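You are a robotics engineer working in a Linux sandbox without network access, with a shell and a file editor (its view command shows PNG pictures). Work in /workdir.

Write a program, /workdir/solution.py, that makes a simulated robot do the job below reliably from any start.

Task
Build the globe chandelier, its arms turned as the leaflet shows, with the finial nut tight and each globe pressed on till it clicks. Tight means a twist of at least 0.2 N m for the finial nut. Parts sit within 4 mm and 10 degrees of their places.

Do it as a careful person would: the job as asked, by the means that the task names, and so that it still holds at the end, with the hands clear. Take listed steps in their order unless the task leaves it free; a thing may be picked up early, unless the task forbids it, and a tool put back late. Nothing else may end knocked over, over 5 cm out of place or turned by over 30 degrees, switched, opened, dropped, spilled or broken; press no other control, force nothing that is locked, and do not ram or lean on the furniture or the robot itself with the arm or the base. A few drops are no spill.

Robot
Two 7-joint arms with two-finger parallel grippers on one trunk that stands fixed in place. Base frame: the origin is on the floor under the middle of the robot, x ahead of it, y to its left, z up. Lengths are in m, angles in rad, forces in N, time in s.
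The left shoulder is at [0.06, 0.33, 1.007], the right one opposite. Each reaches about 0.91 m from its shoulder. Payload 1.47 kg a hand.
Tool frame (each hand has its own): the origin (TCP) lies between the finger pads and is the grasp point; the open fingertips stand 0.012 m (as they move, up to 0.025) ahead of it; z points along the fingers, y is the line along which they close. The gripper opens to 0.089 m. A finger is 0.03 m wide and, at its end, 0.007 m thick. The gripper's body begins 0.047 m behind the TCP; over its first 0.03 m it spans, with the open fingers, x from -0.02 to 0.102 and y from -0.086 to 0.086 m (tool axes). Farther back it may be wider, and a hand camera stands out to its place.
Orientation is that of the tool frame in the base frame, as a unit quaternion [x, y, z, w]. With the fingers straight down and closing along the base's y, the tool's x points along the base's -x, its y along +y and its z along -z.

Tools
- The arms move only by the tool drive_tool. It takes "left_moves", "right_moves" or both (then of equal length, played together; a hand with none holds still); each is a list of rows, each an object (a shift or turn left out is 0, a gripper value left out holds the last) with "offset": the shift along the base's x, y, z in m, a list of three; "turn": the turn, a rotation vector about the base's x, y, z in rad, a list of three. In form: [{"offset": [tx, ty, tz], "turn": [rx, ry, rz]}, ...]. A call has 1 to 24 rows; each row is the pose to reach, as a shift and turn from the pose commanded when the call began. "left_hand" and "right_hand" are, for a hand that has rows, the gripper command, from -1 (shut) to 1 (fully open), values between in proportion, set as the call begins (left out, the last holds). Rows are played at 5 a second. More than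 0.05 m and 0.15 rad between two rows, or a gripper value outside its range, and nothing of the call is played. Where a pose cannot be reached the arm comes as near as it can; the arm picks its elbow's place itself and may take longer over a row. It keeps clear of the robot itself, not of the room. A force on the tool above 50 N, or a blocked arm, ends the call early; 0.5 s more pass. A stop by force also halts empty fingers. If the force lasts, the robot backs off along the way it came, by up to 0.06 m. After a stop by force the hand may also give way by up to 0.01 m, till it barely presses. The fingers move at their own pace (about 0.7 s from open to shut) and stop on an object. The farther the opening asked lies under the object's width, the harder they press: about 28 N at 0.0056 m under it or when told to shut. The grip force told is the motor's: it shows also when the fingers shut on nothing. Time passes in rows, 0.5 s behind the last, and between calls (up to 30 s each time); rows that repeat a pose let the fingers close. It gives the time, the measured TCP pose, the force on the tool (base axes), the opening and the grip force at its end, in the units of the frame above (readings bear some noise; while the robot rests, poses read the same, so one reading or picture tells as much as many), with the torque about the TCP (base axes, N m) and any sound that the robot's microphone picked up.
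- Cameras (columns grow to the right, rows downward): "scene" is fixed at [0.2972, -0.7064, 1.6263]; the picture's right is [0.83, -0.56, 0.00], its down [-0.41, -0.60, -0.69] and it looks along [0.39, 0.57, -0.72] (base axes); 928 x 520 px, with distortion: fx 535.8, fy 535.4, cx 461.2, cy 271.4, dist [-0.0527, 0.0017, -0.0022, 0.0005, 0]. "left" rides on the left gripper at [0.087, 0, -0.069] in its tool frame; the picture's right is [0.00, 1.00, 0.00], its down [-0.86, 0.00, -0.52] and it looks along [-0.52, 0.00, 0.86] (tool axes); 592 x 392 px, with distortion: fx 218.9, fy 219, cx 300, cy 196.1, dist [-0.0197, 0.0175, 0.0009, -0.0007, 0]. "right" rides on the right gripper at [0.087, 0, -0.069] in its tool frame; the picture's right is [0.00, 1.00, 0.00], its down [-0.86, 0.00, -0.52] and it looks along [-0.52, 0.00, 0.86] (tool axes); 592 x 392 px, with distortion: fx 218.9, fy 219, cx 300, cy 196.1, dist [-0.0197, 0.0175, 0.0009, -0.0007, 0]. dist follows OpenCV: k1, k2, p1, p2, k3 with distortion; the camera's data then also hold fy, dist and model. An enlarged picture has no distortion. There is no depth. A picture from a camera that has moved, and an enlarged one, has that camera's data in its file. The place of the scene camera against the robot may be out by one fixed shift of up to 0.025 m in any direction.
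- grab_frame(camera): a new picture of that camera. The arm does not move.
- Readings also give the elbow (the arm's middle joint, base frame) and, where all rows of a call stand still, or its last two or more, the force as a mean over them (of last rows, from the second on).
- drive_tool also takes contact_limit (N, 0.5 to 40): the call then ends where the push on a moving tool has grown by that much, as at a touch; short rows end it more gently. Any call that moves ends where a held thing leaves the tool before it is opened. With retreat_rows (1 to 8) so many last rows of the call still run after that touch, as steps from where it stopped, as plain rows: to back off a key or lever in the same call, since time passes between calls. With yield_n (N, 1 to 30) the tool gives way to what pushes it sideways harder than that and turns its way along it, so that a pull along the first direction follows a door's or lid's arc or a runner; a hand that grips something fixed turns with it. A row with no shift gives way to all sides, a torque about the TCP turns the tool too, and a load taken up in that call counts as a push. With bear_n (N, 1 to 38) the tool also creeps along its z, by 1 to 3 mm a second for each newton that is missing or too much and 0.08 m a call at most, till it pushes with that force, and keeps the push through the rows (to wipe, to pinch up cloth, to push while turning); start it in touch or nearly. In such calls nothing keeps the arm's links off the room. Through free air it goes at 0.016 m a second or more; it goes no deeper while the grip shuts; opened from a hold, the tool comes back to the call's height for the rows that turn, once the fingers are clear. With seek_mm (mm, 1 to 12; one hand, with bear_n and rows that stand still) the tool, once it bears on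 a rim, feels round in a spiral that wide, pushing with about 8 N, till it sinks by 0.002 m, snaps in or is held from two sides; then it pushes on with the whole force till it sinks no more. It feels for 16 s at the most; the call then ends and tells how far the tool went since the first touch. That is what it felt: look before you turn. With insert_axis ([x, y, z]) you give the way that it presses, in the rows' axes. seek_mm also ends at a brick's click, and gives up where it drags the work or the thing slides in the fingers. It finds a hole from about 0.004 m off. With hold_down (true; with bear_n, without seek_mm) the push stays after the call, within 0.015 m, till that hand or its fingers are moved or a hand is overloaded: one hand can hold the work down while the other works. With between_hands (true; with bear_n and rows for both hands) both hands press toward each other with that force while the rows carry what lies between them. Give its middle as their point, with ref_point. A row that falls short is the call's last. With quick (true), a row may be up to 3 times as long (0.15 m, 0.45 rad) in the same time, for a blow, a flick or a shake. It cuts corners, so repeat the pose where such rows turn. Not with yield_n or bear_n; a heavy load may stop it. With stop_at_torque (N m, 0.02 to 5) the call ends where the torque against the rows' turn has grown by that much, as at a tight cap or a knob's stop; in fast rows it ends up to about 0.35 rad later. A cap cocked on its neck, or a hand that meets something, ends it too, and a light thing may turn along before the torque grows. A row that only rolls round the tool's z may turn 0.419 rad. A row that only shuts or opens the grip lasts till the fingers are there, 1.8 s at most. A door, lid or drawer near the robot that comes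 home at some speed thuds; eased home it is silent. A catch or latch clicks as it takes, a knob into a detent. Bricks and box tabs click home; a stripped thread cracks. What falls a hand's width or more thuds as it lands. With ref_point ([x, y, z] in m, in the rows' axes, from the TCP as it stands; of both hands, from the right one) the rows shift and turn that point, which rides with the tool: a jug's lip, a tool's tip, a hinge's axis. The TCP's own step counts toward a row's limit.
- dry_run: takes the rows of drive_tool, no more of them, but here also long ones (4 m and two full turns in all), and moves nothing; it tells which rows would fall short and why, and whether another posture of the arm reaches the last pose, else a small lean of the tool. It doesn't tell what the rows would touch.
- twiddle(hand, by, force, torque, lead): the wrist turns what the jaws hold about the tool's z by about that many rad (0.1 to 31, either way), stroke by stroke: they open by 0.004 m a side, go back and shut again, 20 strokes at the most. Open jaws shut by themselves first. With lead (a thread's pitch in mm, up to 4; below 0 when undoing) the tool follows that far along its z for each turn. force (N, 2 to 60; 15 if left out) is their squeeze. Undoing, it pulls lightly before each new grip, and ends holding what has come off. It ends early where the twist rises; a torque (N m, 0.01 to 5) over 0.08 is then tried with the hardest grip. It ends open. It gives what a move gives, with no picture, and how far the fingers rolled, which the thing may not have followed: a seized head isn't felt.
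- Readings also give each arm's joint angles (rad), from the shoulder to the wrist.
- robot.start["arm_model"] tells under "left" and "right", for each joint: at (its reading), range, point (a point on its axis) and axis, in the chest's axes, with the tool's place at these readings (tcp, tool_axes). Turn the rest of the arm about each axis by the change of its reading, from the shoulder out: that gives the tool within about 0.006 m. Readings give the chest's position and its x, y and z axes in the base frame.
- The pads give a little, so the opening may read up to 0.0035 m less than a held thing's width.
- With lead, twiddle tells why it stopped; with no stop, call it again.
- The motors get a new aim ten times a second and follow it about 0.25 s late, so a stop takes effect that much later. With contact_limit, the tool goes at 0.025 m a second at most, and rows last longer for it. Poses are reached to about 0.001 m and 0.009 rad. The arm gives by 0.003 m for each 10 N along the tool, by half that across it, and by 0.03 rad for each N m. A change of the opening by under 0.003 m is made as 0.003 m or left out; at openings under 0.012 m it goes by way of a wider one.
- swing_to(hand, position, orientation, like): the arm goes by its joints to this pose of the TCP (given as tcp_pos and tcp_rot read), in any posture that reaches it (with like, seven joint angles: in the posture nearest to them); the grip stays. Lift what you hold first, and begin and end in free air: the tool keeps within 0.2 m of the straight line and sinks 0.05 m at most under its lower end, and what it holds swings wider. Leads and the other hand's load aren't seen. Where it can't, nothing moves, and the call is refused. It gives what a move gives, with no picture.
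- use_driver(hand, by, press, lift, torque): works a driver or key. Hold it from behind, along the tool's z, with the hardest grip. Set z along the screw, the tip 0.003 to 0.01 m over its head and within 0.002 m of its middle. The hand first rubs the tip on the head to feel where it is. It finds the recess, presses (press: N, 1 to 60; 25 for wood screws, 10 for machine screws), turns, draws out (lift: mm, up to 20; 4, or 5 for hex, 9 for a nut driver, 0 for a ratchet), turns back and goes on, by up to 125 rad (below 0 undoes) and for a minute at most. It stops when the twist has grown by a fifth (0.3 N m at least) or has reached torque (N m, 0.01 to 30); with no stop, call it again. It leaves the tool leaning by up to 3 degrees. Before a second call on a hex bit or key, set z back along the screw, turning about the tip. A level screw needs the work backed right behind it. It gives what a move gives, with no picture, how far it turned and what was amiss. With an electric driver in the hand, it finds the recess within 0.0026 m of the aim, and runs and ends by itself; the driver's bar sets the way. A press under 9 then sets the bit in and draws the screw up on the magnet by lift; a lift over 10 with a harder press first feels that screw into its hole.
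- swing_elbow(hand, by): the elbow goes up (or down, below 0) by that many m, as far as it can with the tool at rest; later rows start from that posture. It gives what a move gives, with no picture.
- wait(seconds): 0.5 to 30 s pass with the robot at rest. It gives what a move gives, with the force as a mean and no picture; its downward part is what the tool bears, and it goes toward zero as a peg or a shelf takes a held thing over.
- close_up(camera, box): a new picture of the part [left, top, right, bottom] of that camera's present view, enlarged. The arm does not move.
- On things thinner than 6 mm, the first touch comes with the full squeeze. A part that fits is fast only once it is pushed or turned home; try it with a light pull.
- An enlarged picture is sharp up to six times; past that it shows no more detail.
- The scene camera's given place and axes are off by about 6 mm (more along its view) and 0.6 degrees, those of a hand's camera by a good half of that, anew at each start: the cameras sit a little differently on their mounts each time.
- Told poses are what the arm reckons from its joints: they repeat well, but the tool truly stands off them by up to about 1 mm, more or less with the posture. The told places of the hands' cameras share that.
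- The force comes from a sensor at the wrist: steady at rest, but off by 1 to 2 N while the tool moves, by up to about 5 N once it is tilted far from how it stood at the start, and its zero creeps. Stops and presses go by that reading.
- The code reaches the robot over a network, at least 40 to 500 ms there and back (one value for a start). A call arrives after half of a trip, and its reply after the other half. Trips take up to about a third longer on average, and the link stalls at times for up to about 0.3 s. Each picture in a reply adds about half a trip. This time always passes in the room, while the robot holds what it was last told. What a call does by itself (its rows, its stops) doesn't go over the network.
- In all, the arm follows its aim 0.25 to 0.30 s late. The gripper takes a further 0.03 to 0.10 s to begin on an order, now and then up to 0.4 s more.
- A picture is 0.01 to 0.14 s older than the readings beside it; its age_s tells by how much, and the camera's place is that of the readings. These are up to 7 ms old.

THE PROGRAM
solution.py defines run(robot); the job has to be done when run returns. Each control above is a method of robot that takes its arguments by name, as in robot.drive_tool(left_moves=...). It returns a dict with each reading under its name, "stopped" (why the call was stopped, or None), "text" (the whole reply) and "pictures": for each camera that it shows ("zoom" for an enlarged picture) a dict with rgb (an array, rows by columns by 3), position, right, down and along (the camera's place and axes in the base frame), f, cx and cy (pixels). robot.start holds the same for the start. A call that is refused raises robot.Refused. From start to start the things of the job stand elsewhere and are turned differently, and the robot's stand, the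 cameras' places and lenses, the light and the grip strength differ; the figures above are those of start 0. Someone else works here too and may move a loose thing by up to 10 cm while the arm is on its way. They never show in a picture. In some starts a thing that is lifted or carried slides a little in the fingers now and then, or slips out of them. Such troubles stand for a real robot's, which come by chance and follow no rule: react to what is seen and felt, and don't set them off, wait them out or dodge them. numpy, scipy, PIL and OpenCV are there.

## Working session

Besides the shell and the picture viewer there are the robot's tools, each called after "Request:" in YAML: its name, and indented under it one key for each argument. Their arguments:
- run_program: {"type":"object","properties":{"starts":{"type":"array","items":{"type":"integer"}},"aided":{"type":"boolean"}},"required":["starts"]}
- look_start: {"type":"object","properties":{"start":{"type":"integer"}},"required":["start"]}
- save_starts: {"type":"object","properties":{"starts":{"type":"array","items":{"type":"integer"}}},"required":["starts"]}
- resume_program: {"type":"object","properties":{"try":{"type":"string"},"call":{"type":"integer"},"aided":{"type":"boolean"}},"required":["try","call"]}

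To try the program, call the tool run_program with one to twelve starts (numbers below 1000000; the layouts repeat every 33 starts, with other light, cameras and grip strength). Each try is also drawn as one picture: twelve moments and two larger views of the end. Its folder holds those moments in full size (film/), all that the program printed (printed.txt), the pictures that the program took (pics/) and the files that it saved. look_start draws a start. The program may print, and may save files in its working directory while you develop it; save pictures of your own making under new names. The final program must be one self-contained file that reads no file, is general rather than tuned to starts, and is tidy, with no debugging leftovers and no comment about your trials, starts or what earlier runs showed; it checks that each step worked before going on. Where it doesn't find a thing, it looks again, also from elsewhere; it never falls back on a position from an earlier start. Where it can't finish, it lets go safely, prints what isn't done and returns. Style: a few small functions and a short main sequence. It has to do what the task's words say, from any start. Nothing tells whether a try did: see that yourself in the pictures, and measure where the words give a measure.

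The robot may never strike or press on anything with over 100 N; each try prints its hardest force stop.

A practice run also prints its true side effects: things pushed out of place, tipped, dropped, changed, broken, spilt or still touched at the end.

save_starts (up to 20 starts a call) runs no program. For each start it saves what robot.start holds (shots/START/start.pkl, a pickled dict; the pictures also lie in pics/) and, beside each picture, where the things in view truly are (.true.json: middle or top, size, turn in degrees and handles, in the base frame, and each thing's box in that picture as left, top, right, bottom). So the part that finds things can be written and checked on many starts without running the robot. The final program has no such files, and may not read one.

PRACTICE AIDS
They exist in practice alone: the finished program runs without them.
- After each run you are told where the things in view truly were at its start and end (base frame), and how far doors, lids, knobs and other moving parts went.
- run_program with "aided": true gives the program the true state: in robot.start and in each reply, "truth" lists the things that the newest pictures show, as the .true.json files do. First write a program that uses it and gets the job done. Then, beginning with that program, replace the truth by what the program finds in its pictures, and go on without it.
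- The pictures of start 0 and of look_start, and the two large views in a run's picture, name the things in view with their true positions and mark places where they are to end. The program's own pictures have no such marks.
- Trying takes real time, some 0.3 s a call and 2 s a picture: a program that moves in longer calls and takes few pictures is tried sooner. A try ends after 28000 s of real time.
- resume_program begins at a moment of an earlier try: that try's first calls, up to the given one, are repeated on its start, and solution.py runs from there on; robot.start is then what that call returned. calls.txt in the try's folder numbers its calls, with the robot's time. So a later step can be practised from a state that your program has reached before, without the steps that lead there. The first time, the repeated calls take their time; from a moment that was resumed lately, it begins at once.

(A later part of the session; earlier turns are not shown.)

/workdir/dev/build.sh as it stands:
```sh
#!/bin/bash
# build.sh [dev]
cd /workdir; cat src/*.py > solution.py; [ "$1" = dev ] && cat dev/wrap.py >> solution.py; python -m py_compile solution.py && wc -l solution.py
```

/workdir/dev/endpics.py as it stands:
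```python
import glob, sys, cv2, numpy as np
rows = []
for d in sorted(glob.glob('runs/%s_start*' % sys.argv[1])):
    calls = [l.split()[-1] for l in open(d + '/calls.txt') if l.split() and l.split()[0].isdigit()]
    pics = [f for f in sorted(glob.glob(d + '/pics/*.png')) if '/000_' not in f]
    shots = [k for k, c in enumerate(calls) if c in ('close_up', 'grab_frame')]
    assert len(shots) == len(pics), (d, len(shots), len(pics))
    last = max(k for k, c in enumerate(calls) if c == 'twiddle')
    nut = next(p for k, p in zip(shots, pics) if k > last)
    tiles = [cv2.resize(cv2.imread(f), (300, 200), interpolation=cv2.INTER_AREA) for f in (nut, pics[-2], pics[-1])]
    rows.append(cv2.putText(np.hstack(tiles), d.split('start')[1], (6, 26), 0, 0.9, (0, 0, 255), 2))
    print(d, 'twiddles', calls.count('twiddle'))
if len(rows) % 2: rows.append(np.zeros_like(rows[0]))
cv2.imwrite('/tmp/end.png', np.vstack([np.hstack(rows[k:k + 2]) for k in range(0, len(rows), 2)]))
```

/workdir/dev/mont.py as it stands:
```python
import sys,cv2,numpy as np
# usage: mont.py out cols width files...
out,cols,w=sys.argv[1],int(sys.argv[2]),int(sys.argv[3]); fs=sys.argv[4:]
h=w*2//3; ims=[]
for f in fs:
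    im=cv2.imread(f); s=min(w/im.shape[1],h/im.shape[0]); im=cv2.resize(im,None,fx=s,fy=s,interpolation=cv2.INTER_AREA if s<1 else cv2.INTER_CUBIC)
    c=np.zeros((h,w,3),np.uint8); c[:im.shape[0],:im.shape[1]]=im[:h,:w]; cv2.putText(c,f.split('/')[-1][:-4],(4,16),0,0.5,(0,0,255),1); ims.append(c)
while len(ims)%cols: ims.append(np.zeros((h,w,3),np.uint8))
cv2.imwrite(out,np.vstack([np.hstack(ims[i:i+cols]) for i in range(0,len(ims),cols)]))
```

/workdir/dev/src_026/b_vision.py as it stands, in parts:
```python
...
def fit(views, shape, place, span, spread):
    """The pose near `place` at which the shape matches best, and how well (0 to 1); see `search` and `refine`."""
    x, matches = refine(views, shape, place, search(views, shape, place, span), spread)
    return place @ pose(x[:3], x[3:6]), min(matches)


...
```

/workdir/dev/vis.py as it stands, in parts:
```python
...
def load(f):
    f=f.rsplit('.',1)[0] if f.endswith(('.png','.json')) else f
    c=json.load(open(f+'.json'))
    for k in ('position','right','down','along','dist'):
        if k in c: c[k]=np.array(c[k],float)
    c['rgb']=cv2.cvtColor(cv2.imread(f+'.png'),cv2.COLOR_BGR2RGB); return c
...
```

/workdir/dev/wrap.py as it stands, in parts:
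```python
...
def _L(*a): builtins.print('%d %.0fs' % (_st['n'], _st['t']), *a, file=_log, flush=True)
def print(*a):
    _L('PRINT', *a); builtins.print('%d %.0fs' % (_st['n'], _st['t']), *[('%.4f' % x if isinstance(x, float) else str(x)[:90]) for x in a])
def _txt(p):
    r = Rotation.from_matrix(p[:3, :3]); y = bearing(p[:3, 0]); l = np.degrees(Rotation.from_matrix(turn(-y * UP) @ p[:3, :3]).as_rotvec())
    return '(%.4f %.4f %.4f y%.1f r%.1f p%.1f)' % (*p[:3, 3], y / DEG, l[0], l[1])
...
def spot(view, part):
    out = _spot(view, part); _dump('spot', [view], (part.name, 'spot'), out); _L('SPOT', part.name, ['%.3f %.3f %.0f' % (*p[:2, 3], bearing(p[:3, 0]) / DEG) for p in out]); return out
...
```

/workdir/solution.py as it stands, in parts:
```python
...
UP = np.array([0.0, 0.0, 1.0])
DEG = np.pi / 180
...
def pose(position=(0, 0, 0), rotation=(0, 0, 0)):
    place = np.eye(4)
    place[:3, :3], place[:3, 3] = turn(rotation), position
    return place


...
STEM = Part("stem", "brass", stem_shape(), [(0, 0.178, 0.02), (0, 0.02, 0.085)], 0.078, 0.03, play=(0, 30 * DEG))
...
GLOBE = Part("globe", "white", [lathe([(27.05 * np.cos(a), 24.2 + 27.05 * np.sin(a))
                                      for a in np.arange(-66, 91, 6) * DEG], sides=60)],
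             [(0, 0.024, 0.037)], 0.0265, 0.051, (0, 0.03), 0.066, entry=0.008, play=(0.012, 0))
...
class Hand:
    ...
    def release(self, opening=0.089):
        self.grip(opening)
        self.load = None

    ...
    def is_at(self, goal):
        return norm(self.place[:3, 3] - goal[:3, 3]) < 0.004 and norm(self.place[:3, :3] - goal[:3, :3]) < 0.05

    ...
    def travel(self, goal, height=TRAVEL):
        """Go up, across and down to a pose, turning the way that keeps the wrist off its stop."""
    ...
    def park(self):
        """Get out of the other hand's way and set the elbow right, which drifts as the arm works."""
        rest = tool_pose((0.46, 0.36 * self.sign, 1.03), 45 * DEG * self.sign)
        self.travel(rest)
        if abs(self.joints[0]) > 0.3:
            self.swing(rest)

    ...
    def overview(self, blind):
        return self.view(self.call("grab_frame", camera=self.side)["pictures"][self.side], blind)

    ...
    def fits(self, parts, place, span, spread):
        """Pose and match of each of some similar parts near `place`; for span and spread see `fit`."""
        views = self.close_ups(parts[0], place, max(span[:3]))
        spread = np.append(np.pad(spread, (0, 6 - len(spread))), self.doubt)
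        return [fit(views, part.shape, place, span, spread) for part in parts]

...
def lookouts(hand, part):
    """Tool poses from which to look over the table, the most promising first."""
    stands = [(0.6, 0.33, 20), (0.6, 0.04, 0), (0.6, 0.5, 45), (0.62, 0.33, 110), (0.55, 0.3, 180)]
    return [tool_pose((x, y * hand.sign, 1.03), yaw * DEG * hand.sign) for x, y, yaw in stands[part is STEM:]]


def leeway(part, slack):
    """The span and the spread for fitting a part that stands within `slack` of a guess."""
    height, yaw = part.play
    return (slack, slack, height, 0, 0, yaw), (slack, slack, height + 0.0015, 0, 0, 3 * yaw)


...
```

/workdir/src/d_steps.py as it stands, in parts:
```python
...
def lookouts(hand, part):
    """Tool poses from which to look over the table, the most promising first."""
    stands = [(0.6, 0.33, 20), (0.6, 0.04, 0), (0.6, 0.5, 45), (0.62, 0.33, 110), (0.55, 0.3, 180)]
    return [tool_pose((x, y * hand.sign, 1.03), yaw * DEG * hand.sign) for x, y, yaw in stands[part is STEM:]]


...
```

```bash
cd /workdir; python - <<'EOF'
p='src/b_vision.py'
s=open(p).read()
old='''    """The pose near `place` at which the shape matches best, and how well (0 to 1); see `search` and `refine`."""
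'''
new=old+'''    if len(span) > 5 and span[5] > 15 * DEG:        # a hexagon half matches when wrongly turned, so try each third
        thirds = [place @ pose(rotation=k * span[5] * 2 / 3 * UP) for k in (-1, 0, 1)]
        found = [fit(views, shape, third, (*span[:5], span[5] / 3), spread) for third in thirds]
        return max(found, key=lambda pair: pair[1])
'''
assert s.count(old)==1
open(p,'w').write(s.replace(old,new))
p='src/d_steps.py'
s=open(p).read()
old="stands = [(0.6, 0.33, 20), (0.6, 0.04, 0), (0.6, 0.5, 45), (0.62, 0.33, 110), (0.55, 0.3, 180)]"
new="stands = [(0.6, 0.33, 20), (0.6, 0.04, 0), (0.6, 0, 50), (0.6, 0.5, 45), (0.62, 0.33, 110), (0.55, 0.3, 180)]"
assert s.count(old)==1
open(p,'w').write(s.replace(old,new))
EOF
dev/build.sh; awk 'length>118' solution.py
sed -i "s/^VAR = .*/VAR = {'now': old}/" dev/t_stem2.py; python dev/t_stem2.py
for s in 808080 77777 32 987654; do echo == $s; ls runs/027_start$s/pics | grep -E "(left|right).png" | tr '\n' ' '; echo; done
```

```text
1042 solution.py
92
now q [0.74 0.82 0.84 0.91] err [0.3 0.9 1.1 1.2]
runs/027_start654321 {'now': '0.74 -0'}
== 808080
000_left.png 000_right.png 010_left.png 081_left.png 127_right.png 157_left.png 194_right.png 226_left.png 239_left.png 279_right.png 303_right.png 343_right.png 372_right.png 403_right.png 432_right.png 462_right.png 494_right.png 
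== 77777
000_left.png 000_right.png 011_left.png 080_left.png 121_right.png 139_right.png 168_left.png 213_right.png 243_left.png 276_right.png 317_right.png 347_right.png 378_right.png 408_right.png 436_right.png 468_right.png 
== 32
000_left.png 000_right.png 009_left.png 076_left.png 122_right.png 152_left.png 193_right.png 225_left.png 291_right.png 331_right.png 361_right.png 392_right.png 421_right.png 450_right.png 481_right.png 
== 987654
000_left.png 000_right.png 010_left.png 080_left.png 127_right.png 159_left.png 183_left.png 218_right.png 249_left.png 288_right.png 328_right.png 357_right.png 388_right.png 417_right.png 446_right.png 477_right.png 
```

```bash
cd /workdir; a=runs/027_start808080/pics; b=runs/027_start77777/pics; ls $a | grep png | awk '$0>="226" && $0<"240"' | tr '\n' ' '; python dev/mont.py /tmp/m.png 3 500 $a/226_left.png $(ls $a/*.png | awk -F/ '$NF>="229" && $NF<"239"' | tail -1) $a/239_left.png $b/121_right.png $(ls $b/*.png | awk -F/ '$NF>="122" && $NF<"139"' | tail -1) $b/139_right.png
```

```text
226_left.png 227_zoom.png 228_zoom.png 232_zoom.png 233_zoom.png 239_left.png 
```

View /tmp/m.png

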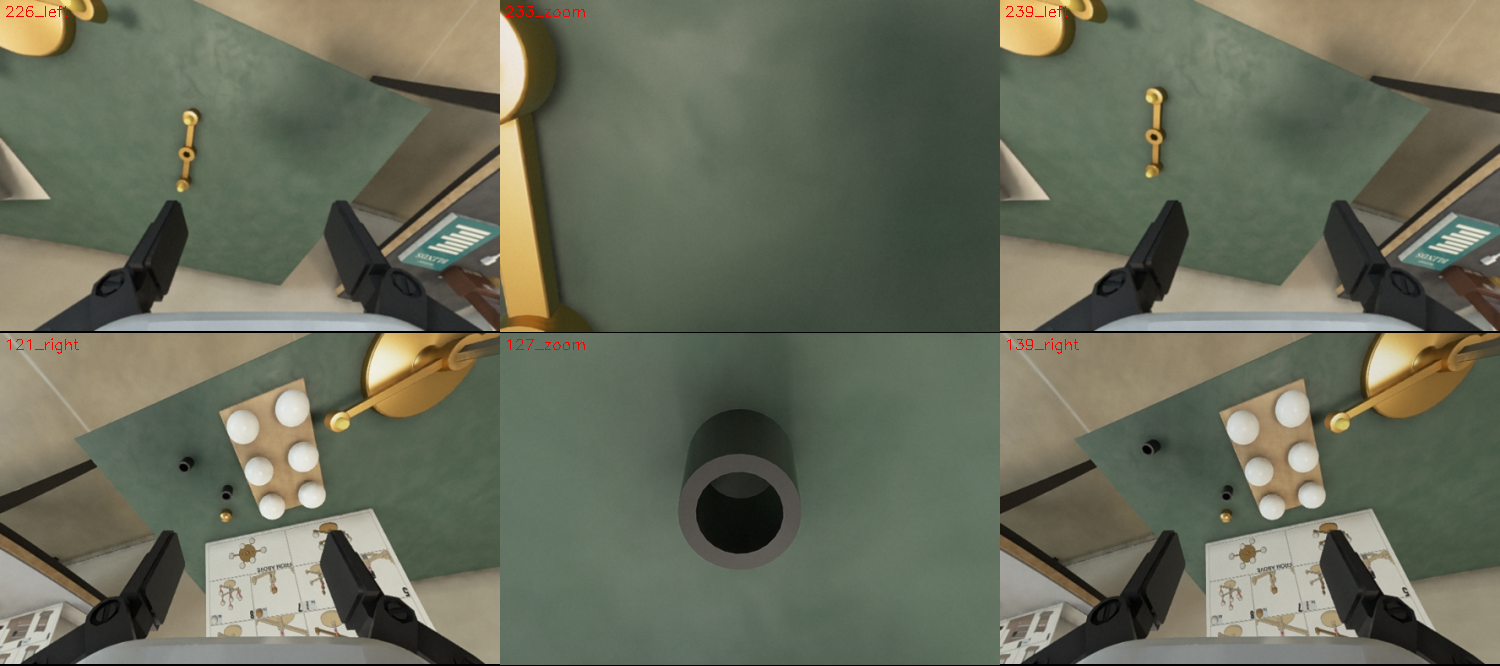

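```bash
cd /workdir; python dev/endpics.py 027 >/dev/null; python dev/leaf.py 027; python - <<'EOF'
import cv2, numpy as np
a=cv2.imread('/tmp/end.png'); b=cv2.imread('/tmp/leaf2.png')
a=cv2.resize(a,(1200,800),interpolation=cv2.INTER_AREA); b=cv2.resize(b,(1200,887),interpolation=cv2.INTER_AREA)
cv2.imwrite('/tmp/m.png',np.vstack([a,b]))
EOF
rm -rf dev/src_028; cp -r src dev/src_028; dev/build.sh dev
python -c "
import random; random.seed(5)
print([33*random.randrange(100,30000)+k for k in (3,0,2,4,5,6,8,10,12,13,14,15)])"
```

```text
1101 solution.py
[676866, 279510, 805400, 390988, 863153, 749898, 913250, 803362, 708357, 576457, 34664, 912003]
```

View /tmp/m.png

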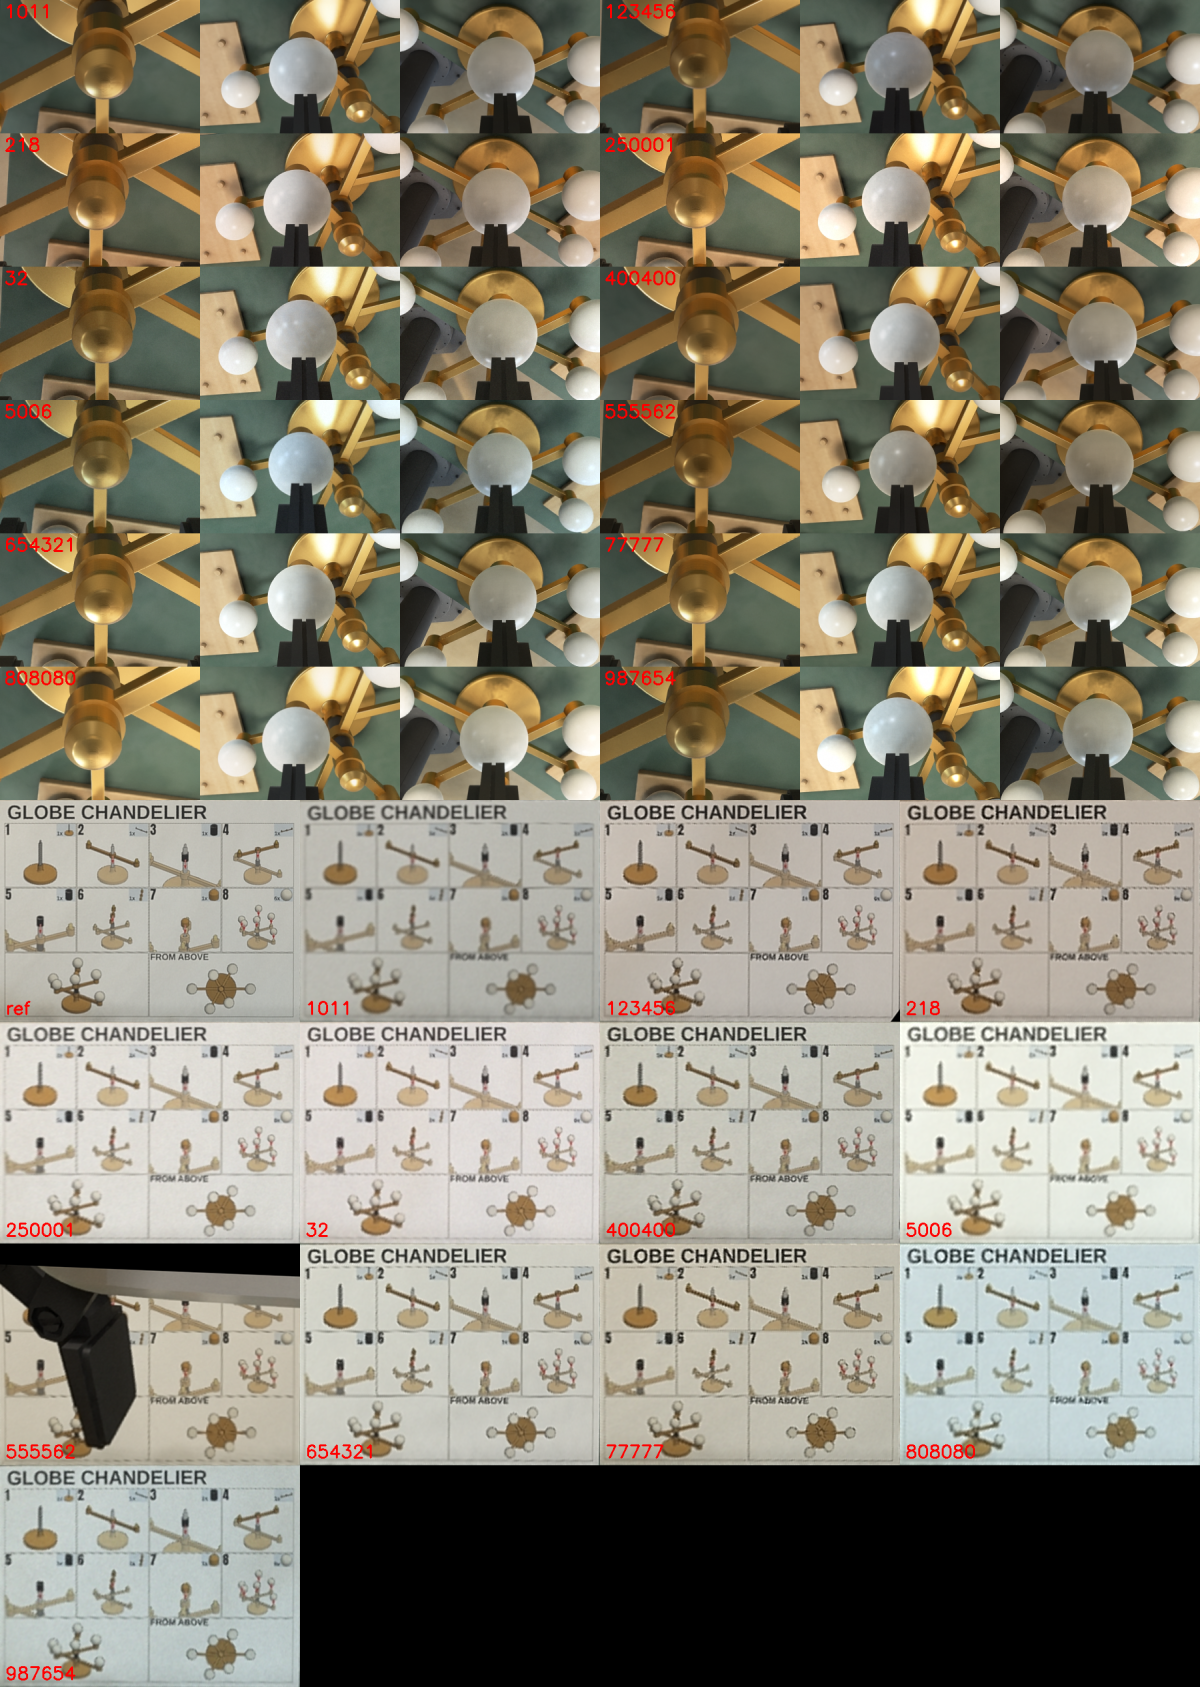

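```bash
cd /workdir; cat > dev/e12.py <<'EOF'


_run0 = run
def run(robot):
    class Now:
        def __init__(s, r): s.r, s.start, s.Refused = r, dict(r.start), r.Refused
        def __getattr__(s, name):
            def call(**k):
                out = getattr(s.r, name)(**k)
                s.start.update({a: b for a, b in out.items() if a.startswith(('left_', 'right_'))})
                return out
            return call
    robot = Now(robot)
    left, right = Hand(robot, "left"), Hand(robot, "right")
    right.park(); left.park()
    left.travel(lookouts(left, STEM)[1])
    part = STEM
    for guess in spot(left.overview([]), STEM)[:1]:
        place, match = left.fits([STEM], guess, *leeway(STEM, 0.018))[0]
        _L('EXP new lookout', _txt(place), 'q%.2f' % match)
    left.park()
    _run0(robot)
    for side in ("left", "right"):
        hand = Hand(robot, side)
        hand.release()
        hand.travel(lookouts(hand, GLOBE)[2])
        _L('EXP at lookout', side, hand.is_at(lookouts(hand, GLOBE)[2]))
        hand.overview([])
        hand.park()
EOF
cat src/*.py dev/e12.py dev/wrap.py > solution.py; python -m py_compile solution.py && python - <<'EOF'
# smoke test of the wrapper with a stub robot: must get as far as the first picture without a crash
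import pickle, sys, os, importlib.util, numpy as np
os.chdir('/tmp')
spec = importlib.util.spec_from_file_location('S', '/workdir/solution.py'); S = importlib.util.module_from_spec(spec); sys.modules['S'] = S; spec.loader.exec_module(S)
st = pickle.load(open('/workdir/shots/0/start.pkl', 'rb'))
class Done(BaseException): pass
class R:
    start = st
    class Refused(Exception): pass
    n = 0
    def __getattr__(s, name):
        def f(**k):
            R.n += 1
            if R.n > 60: raise Done
            r = dict(st); r['stopped'] = None; r.setdefault('text', '')
            r['pictures'] = {'left': dict(st['pictures']['left']), 'right': dict(st['pictures']['right']), 'zoom': dict(st['pictures']['left'])} if name in ('grab_frame', 'close_up') else {}
            return r
        return f
try: S.run(R())
except Done: print('ok')
print(os.popen('grep -c FIT log.txt; grep EXP log.txt').read())
EOF
```

```text
43 0s Trying again: the stem is not where it should be.
ok
15
13 0s EXP new lookout (0.7387 0.0408 0.7401 y41.2 r0.0 p0.0) q0.95
```

Request:
run_program:
  starts: [123456,279510,805400,390988,863153,749898,913250,803362,708357,576457,34664,912003]
  aided: true

```text
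start 123456: the program ran to its end; ended at 1063 s after 600 calls; force stops 0; side effects: none; picture: runs/028_start123456/film.png
truly, at the start (base frame, m): chandelier stem middle [0.673, -0.019, 0.835], turned -83.0 degrees; long brass arm middle [0.754, 0.291, 0.76], turned 1.0 degrees; spacer sleeve middle [0.592, -0.413, 0.755], turned -116.0 degrees; medium brass arm middle [0.666, 0.382, 0.76], turned 18.0 degrees; spacer sleeve middle [0.72, -0.427, 0.755], turned -92.0 degrees; short brass arm middle [0.739, 0.149, 0.76], turned -32.0 degrees; opal globe middle [0.57, -0.249, 0.775], turned -86.0 degrees; opal globe middle [0.654, -0.25, 0.775], turned -90.0 degrees; opal globe middle [0.739, -0.25, 0.775], turned -90.0 degrees; opal globe middle [0.569, -0.337, 0.775], turned -85.0 degrees; opal globe middle [0.654, -0.335, 0.775], turned -90.0 degrees; opal globe middle [0.738, -0.337, 0.775], turned -91.0 degrees; finial nut middle [0.766, -0.453, 0.753], turned -105.0 degrees
truly, at the end (base frame, m): chandelier stem middle [0.569, -0.051, 0.835], turned -80.0 degrees; long brass arm middle [0.569, -0.051, 0.82], turned -80.0 degrees; spacer sleeve middle [0.569, -0.051, 0.835], turned -92.0 degrees; medium brass arm middle [0.569, -0.051, 0.87], turned -20.0 degrees; spacer sleeve middle [0.569, -0.052, 0.885], turned -127.0 degrees; short brass arm middle [0.569, -0.051, 0.92], turned 40.0 degrees; opal globe middle [0.542, 0.096, 0.849], turned 134.0 degrees; opal globe middle [0.596, -0.199, 0.849], turned -74.0 degrees; opal globe middle [0.461, -0.011, 0.899], turned 161.0 degrees; opal globe middle [0.677, -0.092, 0.899], turned 51.0 degrees; opal globe middle [0.507, -0.103, 0.949], turned 176.0 degrees; opal globe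 middle [0.63, 0.0, 0.949], turned 39.0 degrees; finial nut middle [0.569, -0.051, 0.933], turned -114.0 degrees
76 109s Trying again: the long arm is not where it should be.
159 236s Trying again: a move stopped in row 4 (left hand): the held thing left the tool; the comma
312 621s The finial nut is tight at 0.33 N m.
590 1044s The chandelier is built, and every globe has clicked.

start 279510: the program ran to its end; ended at 1164 s after 574 calls; force stops 0; side effects: none; picture: runs/028_start279510/film.png
truly, at the start (base frame, m): chandelier stem middle [0.739, 0.041, 0.835], turned -73.0 degrees; long brass arm middle [0.69, 0.315, 0.76], turned -2.0 degrees; spacer sleeve middle [0.576, -0.455, 0.755], turned -101.0 degrees; medium brass arm middle [0.728, 0.425, 0.76], turned 7.0 degrees; spacer sleeve middle [0.71, -0.396, 0.755], turned -92.0 degrees; short brass arm middle [0.673, 0.242, 0.76], turned 8.0 degrees; opal globe middle [0.569, -0.25, 0.775], turned -90.0 degrees; opal globe middle [0.654, -0.25, 0.775], turned -90.0 degrees; opal globe middle [0.739, -0.25, 0.775], turned -90.0 degrees; opal globe middle [0.569, -0.335, 0.775], turned -90.0 degrees; opal globe middle [0.654, -0.335, 0.775], turned -90.0 degrees; opal globe middle [0.739, -0.335, 0.775], turned -90.0 degrees; finial nut middle [0.758, -0.461, 0.753], turned -103.0 degrees
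truly, at the end (base frame, m): chandelier stem middle [0.573, -0.053, 0.835], turned -80.0 degrees; long brass arm middle [0.573, -0.053, 0.82], turned -80.0 degrees; spacer sleeve middle [0.573, -0.053, 0.835], turned -98.0 degrees; medium brass arm middle [0.573, -0.053, 0.87], turned -21.0 degrees; short brass arm middle [0.573, -0.053, 0.92], turned 39.0 degrees; opal globe middle [0.547, 0.095, 0.849], turned 130.0 degrees; opal globe middle [0.599, -0.201, 0.849], turned -80.0 degrees; opal globe middle [0.465, -0.012, 0.899], turned -169.0 degrees; opal globe middle [0.681, -0.093, 0.899], turned 40.0 degrees; opal globe middle [0.511, -0.104, 0.949], turned -125.0 degrees; opal globe middle [0.635, -0.002, 0.949], turned 101.0 degrees; finial nut middle [0.573, -0.053, 0.933], turned -112.0 degrees
283 643s The finial nut is tight at 0.33 N m.
564 1140s The chandelier is built, and every globe has clicked.

start 805400: the program ran to its end; ended at 912 s after 563 calls; force stops 0; side effects: none; picture: runs/028_start805400/film.png
truly, at the start (base frame, m): chandelier stem middle [0.7, -0.043, 0.835], turned -89.0 degrees; long brass arm middle [0.749, 0.302, 0.76], turned 3.0 degrees; spacer sleeve middle [0.537, -0.406, 0.755], turned -80.0 degrees; medium brass arm middle [0.697, 0.417, 0.76], turned 11.0 degrees; spacer sleeve middle [0.603, -0.448, 0.755], turned -90.0 degrees; short brass arm middle [0.748, 0.165, 0.76], turned 2.0 degrees; opal globe middle [0.569, -0.25, 0.775], turned -90.0 degrees; opal globe middle [0.654, -0.25, 0.775], turned -90.0 degrees; opal globe middle [0.739, -0.25, 0.775], turned -90.0 degrees; opal globe middle [0.569, -0.335, 0.775], turned -90.0 degrees; opal globe middle [0.654, -0.335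, 0.775], turned -90.0 degrees; opal globe middle [0.739, -0.335, 0.775], turned -90.0 degrees; finial nut middle [0.726, -0.449, 0.753], turned -64.0 degrees
truly, at the end (base frame, m): chandelier stem middle [0.572, -0.054, 0.835], turned -80.0 degrees; long brass arm middle [0.572, -0.055, 0.82], turned -80.0 degrees; spacer sleeve middle [0.572, -0.054, 0.885], turned 145.0 degrees; medium brass arm middle [0.572, -0.055, 0.87], turned -20.0 degrees; spacer sleeve middle [0.572, -0.055, 0.835], turned -94.0 degrees; short brass arm middle [0.572, -0.054, 0.92], turned 40.0 degrees; opal globe middle [0.547, 0.093, 0.849], turned 130.0 degrees; opal globe middle [0.597, -0.202, 0.849], turned -80.0 degrees; opal globe middle [0.464, -0.015, 0.899], turned -169.0 degrees; opal globe middle [0.68, -0.094, 0.899], turned 43.0 degrees; opal globe middle [0.51, -0.106, 0.949], turned 167.0 degrees; opal globe middle [0.633, -0.003, 0.949], turned 44.0 degrees; finial nut middle [0.572, -0.054, 0.933], turned -79.0 degrees
271 498s The finial nut is tight at 0.33 N m.
553 891s The chandelier is built, and every globe has clicked.

start 390988: the program ran to its end; ended at 1134 s after 545 calls; force stops 0; side effects: none; picture: runs/028_start390988/film.png
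truly, at the start (base frame, m): chandelier stem middle [0.694, 0.026, 0.835], turned -72.0 degrees; long brass arm middle [0.752, 0.324, 0.76], turned -1.0 degrees; spacer sleeve middle [0.571, -0.409, 0.755], turned -77.0 degrees; medium brass arm middle [0.656, 0.418, 0.76], turned 16.0 degrees; spacer sleeve middle [0.645, -0.401, 0.755], turned -95.0 degrees; short brass arm middle [0.763, 0.199, 0.76], turned 14.0 degrees; opal globe middle [0.569, -0.25, 0.775], turned -90.0 degrees; opal globe middle [0.654, -0.249, 0.775], turned -97.0 degrees; opal globe middle [0.739, -0.25, 0.775], turned -90.0 degrees; opal globe middle [0.569, -0.335, 0.775], turned -90.0 degrees; opal globe middle [0.654, -0.335, 0.775], turned -90.0 degrees; opal globe middle [0.739, -0.335, 0.775], turned -90.0 degrees; finial nut middle [0.727, -0.427, 0.753], turned -67.0 degrees
truly, at the end (base frame, m): chandelier stem middle [0.567, -0.054, 0.835], turned -80.0 degrees; long brass arm middle [0.567, -0.054, 0.82], turned -80.0 degrees; spacer sleeve middle [0.567, -0.055, 0.835], turned -61.0 degrees; medium brass arm middle [0.567, -0.054, 0.87], turned -21.0 degrees; spacer sleeve middle [0.568, -0.054, 0.885], turned -86.0 degrees; short brass arm middle [0.567, -0.054, 0.92], turned 40.0 degrees; opal globe middle [0.541, 0.093, 0.849], turned 131.0 degrees; opal globe middle [0.594, -0.202, 0.849], turned -86.0 degrees; opal globe middle [0.46, -0.014, 0.899], turned 161.0 degrees; opal globe middle [0.675, -0.095, 0.899], turned 40.0 degrees; opal globe middle [0.507, -0.106, 0.949], turned -124.0 degrees; opal globe middle [0.628, -0.003, 0.949], turned 41.0 degrees; finial nut middle [0.567, -0.054, 0.933], turned -76.0 degrees
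255 597s The finial nut is tight at 0.33 N m.
535 1111s The chandelier is built, and every globe has clicked.

start 863153: the program ran to its end; ended at 1188 s after 540 calls; force stops 0; side effects: none; picture: runs/028_start863153/film.png
truly, at the start (base frame, m): chandelier stem middle [0.737, 0.005, 0.835], turned -77.0 degrees; long brass arm middle [0.754, 0.306, 0.76], turned -1.0 degrees; spacer sleeve middle [0.549, -0.448, 0.755], turned -65.0 degrees; medium brass arm middle [0.668, 0.429, 0.76], turned 22.0 degrees; spacer sleeve middle [0.729, -0.403, 0.755], turned -81.0 degrees; short brass arm middle [0.677, 0.204, 0.76], turned -16.0 degrees; opal globe middle [0.569, -0.25, 0.775], turned -90.0 degrees; opal globe middle [0.654, -0.25, 0.775], turned -90.0 degrees; opal globe middle [0.739, -0.25, 0.775], turned -90.0 degrees; opal globe middle [0.569, -0.335, 0.775], turned -90.0 degrees; opal globe middle [0.654, -0.335, 0.775], turned -90.0 degrees; opal globe middle [0.739, -0.335, 0.775], turned -90.0 degrees; finial nut middle [0.736, -0.461, 0.753], turned -88.0 degrees
truly, at the end (base frame, m): chandelier stem middle [0.573, -0.048, 0.835], turned -80.0 degrees; long brass arm middle [0.573, -0.049, 0.82], turned -80.0 degrees; spacer sleeve middle [0.573, -0.049, 0.835], turned -60.0 degrees; medium brass arm middle [0.573, -0.049, 0.87], turned -21.0 degrees; short brass arm middle [0.573, -0.048, 0.92], turned 38.0 degrees; opal globe middle [0.547, 0.099, 0.849], turned 135.0 degrees; opal globe middle [0.6, -0.196, 0.849], turned -81.0 degrees; opal globe middle [0.466, -0.007, 0.899], turned 164.0 degrees; opal globe middle [0.68, -0.091, 0.899], turned 44.0 degrees; opal globe middle [0.51, -0.097, 0.949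], turned -125.0 degrees; opal globe middle [0.636, 0.0, 0.949], turned 33.0 degrees; finial nut middle [0.573, -0.048, 0.933], turned -101.0 degrees
250 646s The finial nut is tight at 0.29 N m.
530 1164s The chandelier is built, and every globe has clicked.

start 749898: the program ran to its end; ended at 1177 s after 581 calls; force stops 0; side effects: none; picture: runs/028_start749898/film.png
truly, at the start (base frame, m): chandelier stem middle [0.709, -0.031, 0.835], turned -84.0 degrees; long brass arm middle [0.689, 0.302, 0.76], turned -3.0 degrees; spacer sleeve middle [0.704, -0.473, 0.755], turned -70.0 degrees; medium brass arm middle [0.633, 0.391, 0.76], turned 14.0 degrees; spacer sleeve middle [0.651, -0.46, 0.755], turned -85.0 degrees; short brass arm middle [0.603, 0.182, 0.76], turned -9.0 degrees; opal globe middle [0.569, -0.25, 0.775], turned -90.0 degrees; opal globe middle [0.654, -0.25, 0.775], turned -90.0 degrees; opal globe middle [0.739, -0.25, 0.775], turned -90.0 degrees; opal globe middle [0.569, -0.335, 0.775], turned -90.0 degrees; opal globe middle [0.654, -0.335, 0.775], turned -90.0 degrees; opal globe middle [0.739, -0.335, 0.775], turned -90.0 degrees; finial nut middle [0.825, -0.329, 0.753], turned -99.0 degrees
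truly, at the end (base frame, m): chandelier stem middle [0.574, -0.049, 0.835], turned -80.0 degrees; long brass arm middle [0.574, -0.049, 0.82], turned -80.0 degrees; spacer sleeve middle [0.574, -0.05, 0.835], turned -128.0 degrees; medium brass arm middle [0.574, -0.05, 0.87], turned -20.0 degrees; short brass arm middle [0.574, -0.049, 0.92], turned -140.0 degrees; opal globe middle [0.548, 0.098, 0.849], turned 130.0 degrees; opal globe middle [0.6, -0.197, 0.849], turned -80.0 degrees; opal globe middle [0.466, -0.01, 0.899], turned 161.0 degrees; opal globe middle [0.682, -0.089, 0.899], turned -21.0 degrees; opal globe middle [0.512, -0.1, 0.949], turned -118.0 degrees; opal globe middle [0.636, 0.002, 0.949], turned 70.0 degrees; finial nut middle [0.574, -0.049, 0.933], turned -112.0 degrees
135 241s Trying again: the medium arm is not where it should be.
281 651s The finial nut is tight at 0.33 N m.
571 1154s The chandelier is built, and every globe has clicked.

start 913250: the program ran to its end; ended at 1115 s after 571 calls; force stops 0; side effects: none; picture: runs/028_start913250/film.png
truly, at the start (base frame, m): chandelier stem middle [0.749, 0.024, 0.835], turned -99.0 degrees; long brass arm middle [0.69, 0.315, 0.76], turned -2.0 degrees; spacer sleeve middle [0.574, -0.417, 0.755], turned -75.0 degrees; medium brass arm middle [0.721, 0.409, 0.76], turned 6.0 degrees; spacer sleeve middle [0.665, -0.438, 0.755], turned -115.0 degrees; short brass arm middle [0.735, 0.211, 0.76], turned 20.0 degrees; opal globe middle [0.569, -0.25, 0.775], turned -90.0 degrees; opal globe middle [0.654, -0.25, 0.775], turned -90.0 degrees; opal globe middle [0.739, -0.25, 0.775], turned -90.0 degrees; opal globe middle [0.569, -0.335, 0.775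], turned -90.0 degrees; opal globe middle [0.654, -0.335, 0.775], turned -90.0 degrees; opal globe middle [0.739, -0.335, 0.775], turned -90.0 degrees; finial nut middle [0.737, -0.427, 0.753], turned -53.0 degrees
truly, at the end (base frame, m): chandelier stem middle [0.576, -0.048, 0.835], turned -80.0 degrees; long brass arm middle [0.576, -0.048, 0.82], turned -80.0 degrees; spacer sleeve middle [0.576, -0.048, 0.885], turned -66.0 degrees; medium brass arm middle [0.576, -0.048, 0.87], turned -21.0 degrees; spacer sleeve middle [0.577, -0.048, 0.835], turned -161.0 degrees; short brass arm middle [0.576, -0.048, 0.92], turned 37.0 degrees; opal globe middle [0.551, 0.1, 0.849], turned 130.0 degrees; opal globe middle [0.601, -0.196, 0.849], turned -80.0 degrees; opal globe middle [0.469, -0.006, 0.899], turned -169.0 degrees; opal globe middle [0.683, -0.089, 0.899], turned 39.0 degrees; opal globe middle [0.512, -0.096, 0.949], turned -124.0 degrees; opal globe middle [0.64, 0.001, 0.949], turned 71.0 degrees; finial nut middle [0.576, -0.048, 0.933], turned -62.0 degrees
181 287s Trying again: the sleeve is not in the fingers.
280 630s The finial nut is tight at 0.29 N m.
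561 1091s The chandelier is built, and every globe has clicked.

start 803362: the program ran to its end; ended at 1146 s after 582 calls; force stops 0; side effects: none; picture: runs/028_start803362/film.png
truly, at the start (base frame, m): chandelier stem middle [0.685, 0.001, 0.835], turned -126.0 degrees; long brass arm middle [0.685, 0.318, 0.76], turned 1.0 degrees; spacer sleeve middle [0.547, -0.439, 0.755], turned -71.0 degrees; medium brass arm middle [0.697, 0.399, 0.76], turned 3.0 degrees; spacer sleeve middle [0.688, -0.46, 0.755], turned -123.0 degrees; short brass arm middle [0.641, 0.222, 0.76], turned -26.0 degrees; opal globe middle [0.569, -0.25, 0.775], turned -90.0 degrees; opal globe middle [0.654, -0.25, 0.775], turned -90.0 degrees; opal globe middle [0.739, -0.25, 0.775], turned -90.0 degrees; opal globe middle [0.569, -0.334, 0.775], turned -85.0 degrees; opal globe middle [0.654, -0.335, 0.775], turned -90.0 degrees; opal globe middle [0.739, -0.335, 0.775], turned -90.0 degrees; finial nut middle [0.812, -0.411, 0.753], turned -58.0 degrees
truly, at the end (base frame, m): chandelier stem middle [0.573, -0.054, 0.835], turned -140.0 degrees; long brass arm middle [0.573, -0.054, 0.82], turned -80.0 degrees; spacer sleeve middle [0.573, -0.054, 0.885], turned -63.0 degrees; medium brass arm middle [0.573, -0.054, 0.87], turned -22.0 degrees; spacer sleeve middle [0.573, -0.054, 0.835], turned -116.0 degrees; short brass arm middle [0.573, -0.054, 0.92], turned 37.0 degrees; opal globe middle [0.548, 0.094, 0.849], turned 130.0 degrees; opal globe middle [0.598, -0.202, 0.849], turned -80.0 degrees; opal globe middle [0.466, -0.011, 0.899], turned 161.0 degrees; opal globe middle [0.68, -0.096, 0.899], turned 45.0 degrees; opal globe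 middle [0.509, -0.102, 0.949], turned -124.0 degrees; opal globe middle [0.637, -0.005, 0.949], turned 41.0 degrees; finial nut middle [0.573, -0.054, 0.933], turned -70.0 degrees
293 680s The finial nut is tight at 0.29 N m.
572 1124s The chandelier is built, and every globe has clicked.

start 708357: the program ran to its end; ended at 1043 s after 577 calls; force stops 0; side effects: none; picture: runs/028_start708357/film.png
truly, at the start (base frame, m): chandelier stem middle [0.762, 0.006, 0.835], turned -99.0 degrees; long brass arm middle [0.73, 0.31, 0.76], turned 1.0 degrees; spacer sleeve middle [0.617, -0.472, 0.755], turned -79.0 degrees; medium brass arm middle [0.743, 0.413, 0.76], turned 5.0 degrees; spacer sleeve middle [0.689, -0.468, 0.755], turned -107.0 degrees; short brass arm middle [0.603, 0.158, 0.76], turned 18.0 degrees; opal globe middle [0.569, -0.25, 0.775], turned -90.0 degrees; opal globe middle [0.654, -0.25, 0.775], turned -90.0 degrees; opal globe middle [0.739, -0.25, 0.775], turned -90.0 degrees; opal globe middle [0.569, -0.335, 0.775], turned -90.0 degrees; opal globe middle [0.654, -0.335, 0.775], turned -90.0 degrees; opal globe middle [0.739, -0.335, 0.775], turned -90.0 degrees; finial nut middle [0.756, -0.45, 0.753], turned -98.0 degrees
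truly, at the end (base frame, m): chandelier stem middle [0.58, -0.05, 0.835], turned -80.0 degrees; long brass arm middle [0.58, -0.05, 0.82], turned -80.0 degrees; spacer sleeve middle [0.58, -0.05, 0.835], turned -117.0 degrees; medium brass arm middle [0.58, -0.05, 0.87], turned -21.0 degrees; spacer sleeve middle [0.58, -0.051, 0.885], turned 113.0 degrees; short brass arm middle [0.58, -0.05, 0.92], turned -142.0 degrees; opal globe middle [0.553, 0.097, 0.849], turned 130.0 degrees; opal globe middle [0.607, -0.198, 0.849], turned -80.0 degrees; opal globe middle [0.472, -0.01, 0.899], turned 161.0 degrees; opal globe middle [0.688, -0.091, 0.899], turned -20.0 degrees; opal globe middle [0.517, -0.1, 0.949], turned -124.0 degrees; opal globe middle [0.643, 0.0, 0.949], turned 40.0 degrees; finial nut middle [0.58, -0.05, 0.933], turned -110.0 degrees
282 607s The finial nut is tight at 0.33 N m.
567 1022s The chandelier is built, and every globe has clicked.

start 576457: the program ran to its end; ended at 491 s after 389 calls; force stops 0; side effects: none; picture: runs/028_start576457/film.png
truly, at the start (base frame, m): chandelier stem middle [0.705, 0.043, 0.835], turned -83.0 degrees; long brass arm middle [0.682, 0.301, 0.76], turned -4.0 degrees; spacer sleeve middle [0.66, -0.475, 0.755], turned -110.0 degrees; medium brass arm middle [0.755, 0.429, 0.76], turned 32.0 degrees; spacer sleeve middle [0.597, -0.407, 0.755], turned -99.0 degrees; short brass arm middle [0.71, 0.196, 0.76], turned -12.0 degrees; opal globe middle [0.567, -0.25, 0.775], turned -90.0 degrees; opal globe middle [0.654, -0.25, 0.775], turned -90.0 degrees; opal globe middle [0.739, -0.25, 0.775], turned -90.0 degrees; opal globe middle [0.568, -0.334, 0.775], turned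 -98.0 degrees; opal globe middle [0.654, -0.335, 0.775], turned -90.0 degrees; opal globe middle [0.739, -0.335, 0.775], turned -90.0 degrees; finial nut middle [0.817, -0.444, 0.753], turned -109.0 degrees
truly, at the end (base frame, m): chandelier stem middle [0.568, -0.053, 0.835], turned -79.0 degrees; long brass arm middle [0.568, -0.053, 0.82], turned -80.0 degrees; spacer sleeve middle [0.673, -0.499, 0.752], turned -151.0 degrees; medium brass arm middle [0.568, -0.053, 0.87], turned -19.0 degrees; spacer sleeve middle [0.568, -0.053, 0.835], turned -98.0 degrees; short brass arm middle [0.71, 0.196, 0.76], turned -12.0 degrees; opal globe middle [0.567, -0.25, 0.775], turned -90.0 degrees; opal globe middle [0.654, -0.25, 0.775], turned -90.0 degrees; opal globe middle [0.739, -0.25, 0.775], turned -90.0 degrees; opal globe middle [0.568, -0.334, 0.775], turned -98.0 degrees; opal globe middle [0.654, -0.335, 0.775], turned -90.0 degrees; opal globe middle [0.739, -0.335, 0.775], turned -90.0 degrees; finial nut middle [0.817, -0.444, 0.753], turned -109.0 degrees
125 182s Trying again: the sleeve is not in the fingers.
205 285s Trying again: the sleeve is nowhere to be seen.
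228 309s Trying again: the sleeve is nowhere to be seen.
256 338s Trying again: the sleeve is nowhere to be seen.
277 361s Trying again: the sleeve is nowhere to be seen.
304 390s Trying again: the sleeve is nowhere to be seen.
326 414s Trying again: the sleeve is nowhere to be seen.
354 444s Trying again: the sleeve is nowhere to be seen.
379 468s Stopped: the sleeve is nowhere to be seen. Not done: putting on the sleeve, putting on the

start 34664: the program ran to its end; ended at 1081 s after 544 calls; force stops 0; side effects: none; picture: runs/028_start34664/film.png
truly, at the start (base frame, m): chandelier stem middle [0.69, -0.008, 0.835], turned -103.0 degrees; long brass arm middle [0.73, 0.303, 0.76], turned 0.0 degrees; spacer sleeve middle [0.53, -0.416, 0.755], turned -117.0 degrees; medium brass arm middle [0.743, 0.414, 0.76], turned 5.0 degrees; spacer sleeve middle [0.644, -0.423, 0.755], turned -109.0 degrees; short brass arm middle [0.703, 0.136, 0.76], turned 8.0 degrees; opal globe middle [0.569, -0.25, 0.775], turned -90.0 degrees; opal globe middle [0.654, -0.25, 0.775], turned -90.0 degrees; opal globe middle [0.739, -0.25, 0.775], turned -90.0 degrees; opal globe middle [0.569, -0.335, 0.775], turned -90.0 degrees; opal globe middle [0.654, -0.335, 0.775], turned -90.0 degrees; opal globe middle [0.739, -0.335, 0.775], turned -90.0 degrees; finial nut middle [0.716, -0.445, 0.753], turned -90.0 degrees; leaflet middle [0.9, -0.407, 0.873], turned -95.0 degrees
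truly, at the end (base frame, m): chandelier stem middle [0.57, -0.048, 0.835], turned -80.0 degrees; long brass arm middle [0.57, -0.048, 0.82], turned -79.0 degrees; medium brass arm middle [0.57, -0.048, 0.87], turned -21.0 degrees; spacer sleeve middle [0.57, -0.048, 0.835], turned -120.0 degrees; short brass arm middle [0.57, -0.048, 0.92], turned 40.0 degrees; opal globe middle [0.542, 0.099, 0.849], turned 129.0 degrees; opal globe middle [0.598, -0.195, 0.849], turned -81.0 degrees; opal globe middle [0.462, -0.008, 0.899], turned -169.0 degrees; opal globe middle [0.678, -0.089, 0.899], turned 39.0 degrees; opal globe middle [0.509, -0.099, 0.949], turned -125.0 degrees; opal globe middle [0.632, 0.003, 0.949], turned 100.0 degrees; finial nut middle [0.57, -0.048, 0.933], turned -102.0 degrees
251 576s The finial nut is tight at 0.33 N m.
534 1057s The chandelier is built, and every globe has clicked.

start 912003: the program ran to its end; ended at 693 s after 605 calls; force stops 0; side effects: none; picture: runs/028_start912003/film.png
truly, at the start (base frame, m): chandelier stem middle [0.733, 0.046, 0.835], turned -109.0 degrees; long brass arm middle [0.692, 0.318, 0.76], turned -2.0 degrees; spacer sleeve middle [0.535, -0.417, 0.755], turned -75.0 degrees; medium brass arm middle [0.734, 0.429, 0.76], turned 25.0 degrees; spacer sleeve middle [0.586, -0.414, 0.755], turned -62.0 degrees; short brass arm middle [0.691, 0.22, 0.76], turned -9.0 degrees; opal globe middle [0.569, -0.25, 0.775], turned -90.0 degrees; opal globe middle [0.654, -0.25, 0.775], turned -90.0 degrees; opal globe middle [0.739, -0.25, 0.775], turned -90.0 degrees; opal globe middle [0.569, -0.335, 0.775], turned -90.0 degrees; opal globe middle [0.654, -0.335, 0.775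], turned -90.0 degrees; opal globe middle [0.739, -0.335, 0.775], turned -90.0 degrees; finial nut middle [0.734, -0.422, 0.753], turned -87.0 degrees
truly, at the end (base frame, m): chandelier stem middle [0.567, -0.05, 0.835], turned -80.0 degrees; long brass arm middle [0.636, 0.34, 0.76], turned -2.0 degrees; spacer sleeve middle [0.535, -0.417, 0.755], turned -75.0 degrees; medium brass arm middle [0.734, 0.429, 0.76], turned 25.0 degrees; spacer sleeve middle [0.586, -0.414, 0.755], turned -62.0 degrees; short brass arm middle [0.691, 0.22, 0.76], turned -9.0 degrees; opal globe middle [0.569, -0.25, 0.775], turned -90.0 degrees; opal globe middle [0.654, -0.25, 0.775], turned -90.0 degrees; opal globe middle [0.739, -0.25, 0.775], turned -90.0 degrees; opal globe middle [0.569, -0.335, 0.775], turned -90.0 degrees; opal globe middle [0.654, -0.335, 0.775], turned -90.0 degrees; opal globe middle [0.739, -0.335, 0.775], turned -90.0 degrees; finial nut middle [0.734, -0.422, 0.753], turned -87.0 degrees
77 118s Trying again: the long arm is not where it should be.
149 188s Trying again: the long arm is nowhere to be seen.
223 269s Trying again: the long arm is nowhere to be seen.
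294 340s Trying again: the long arm is nowhere to be seen.
368 421s Trying again: the long arm is nowhere to be seen.
445 504s Trying again: the long arm is not where it should be.
522 586s Trying again: the long arm is nowhere to be seen.
595 667s Stopped: the long arm is nowhere to be seen. Not done: putting on the long arm, putting on
```

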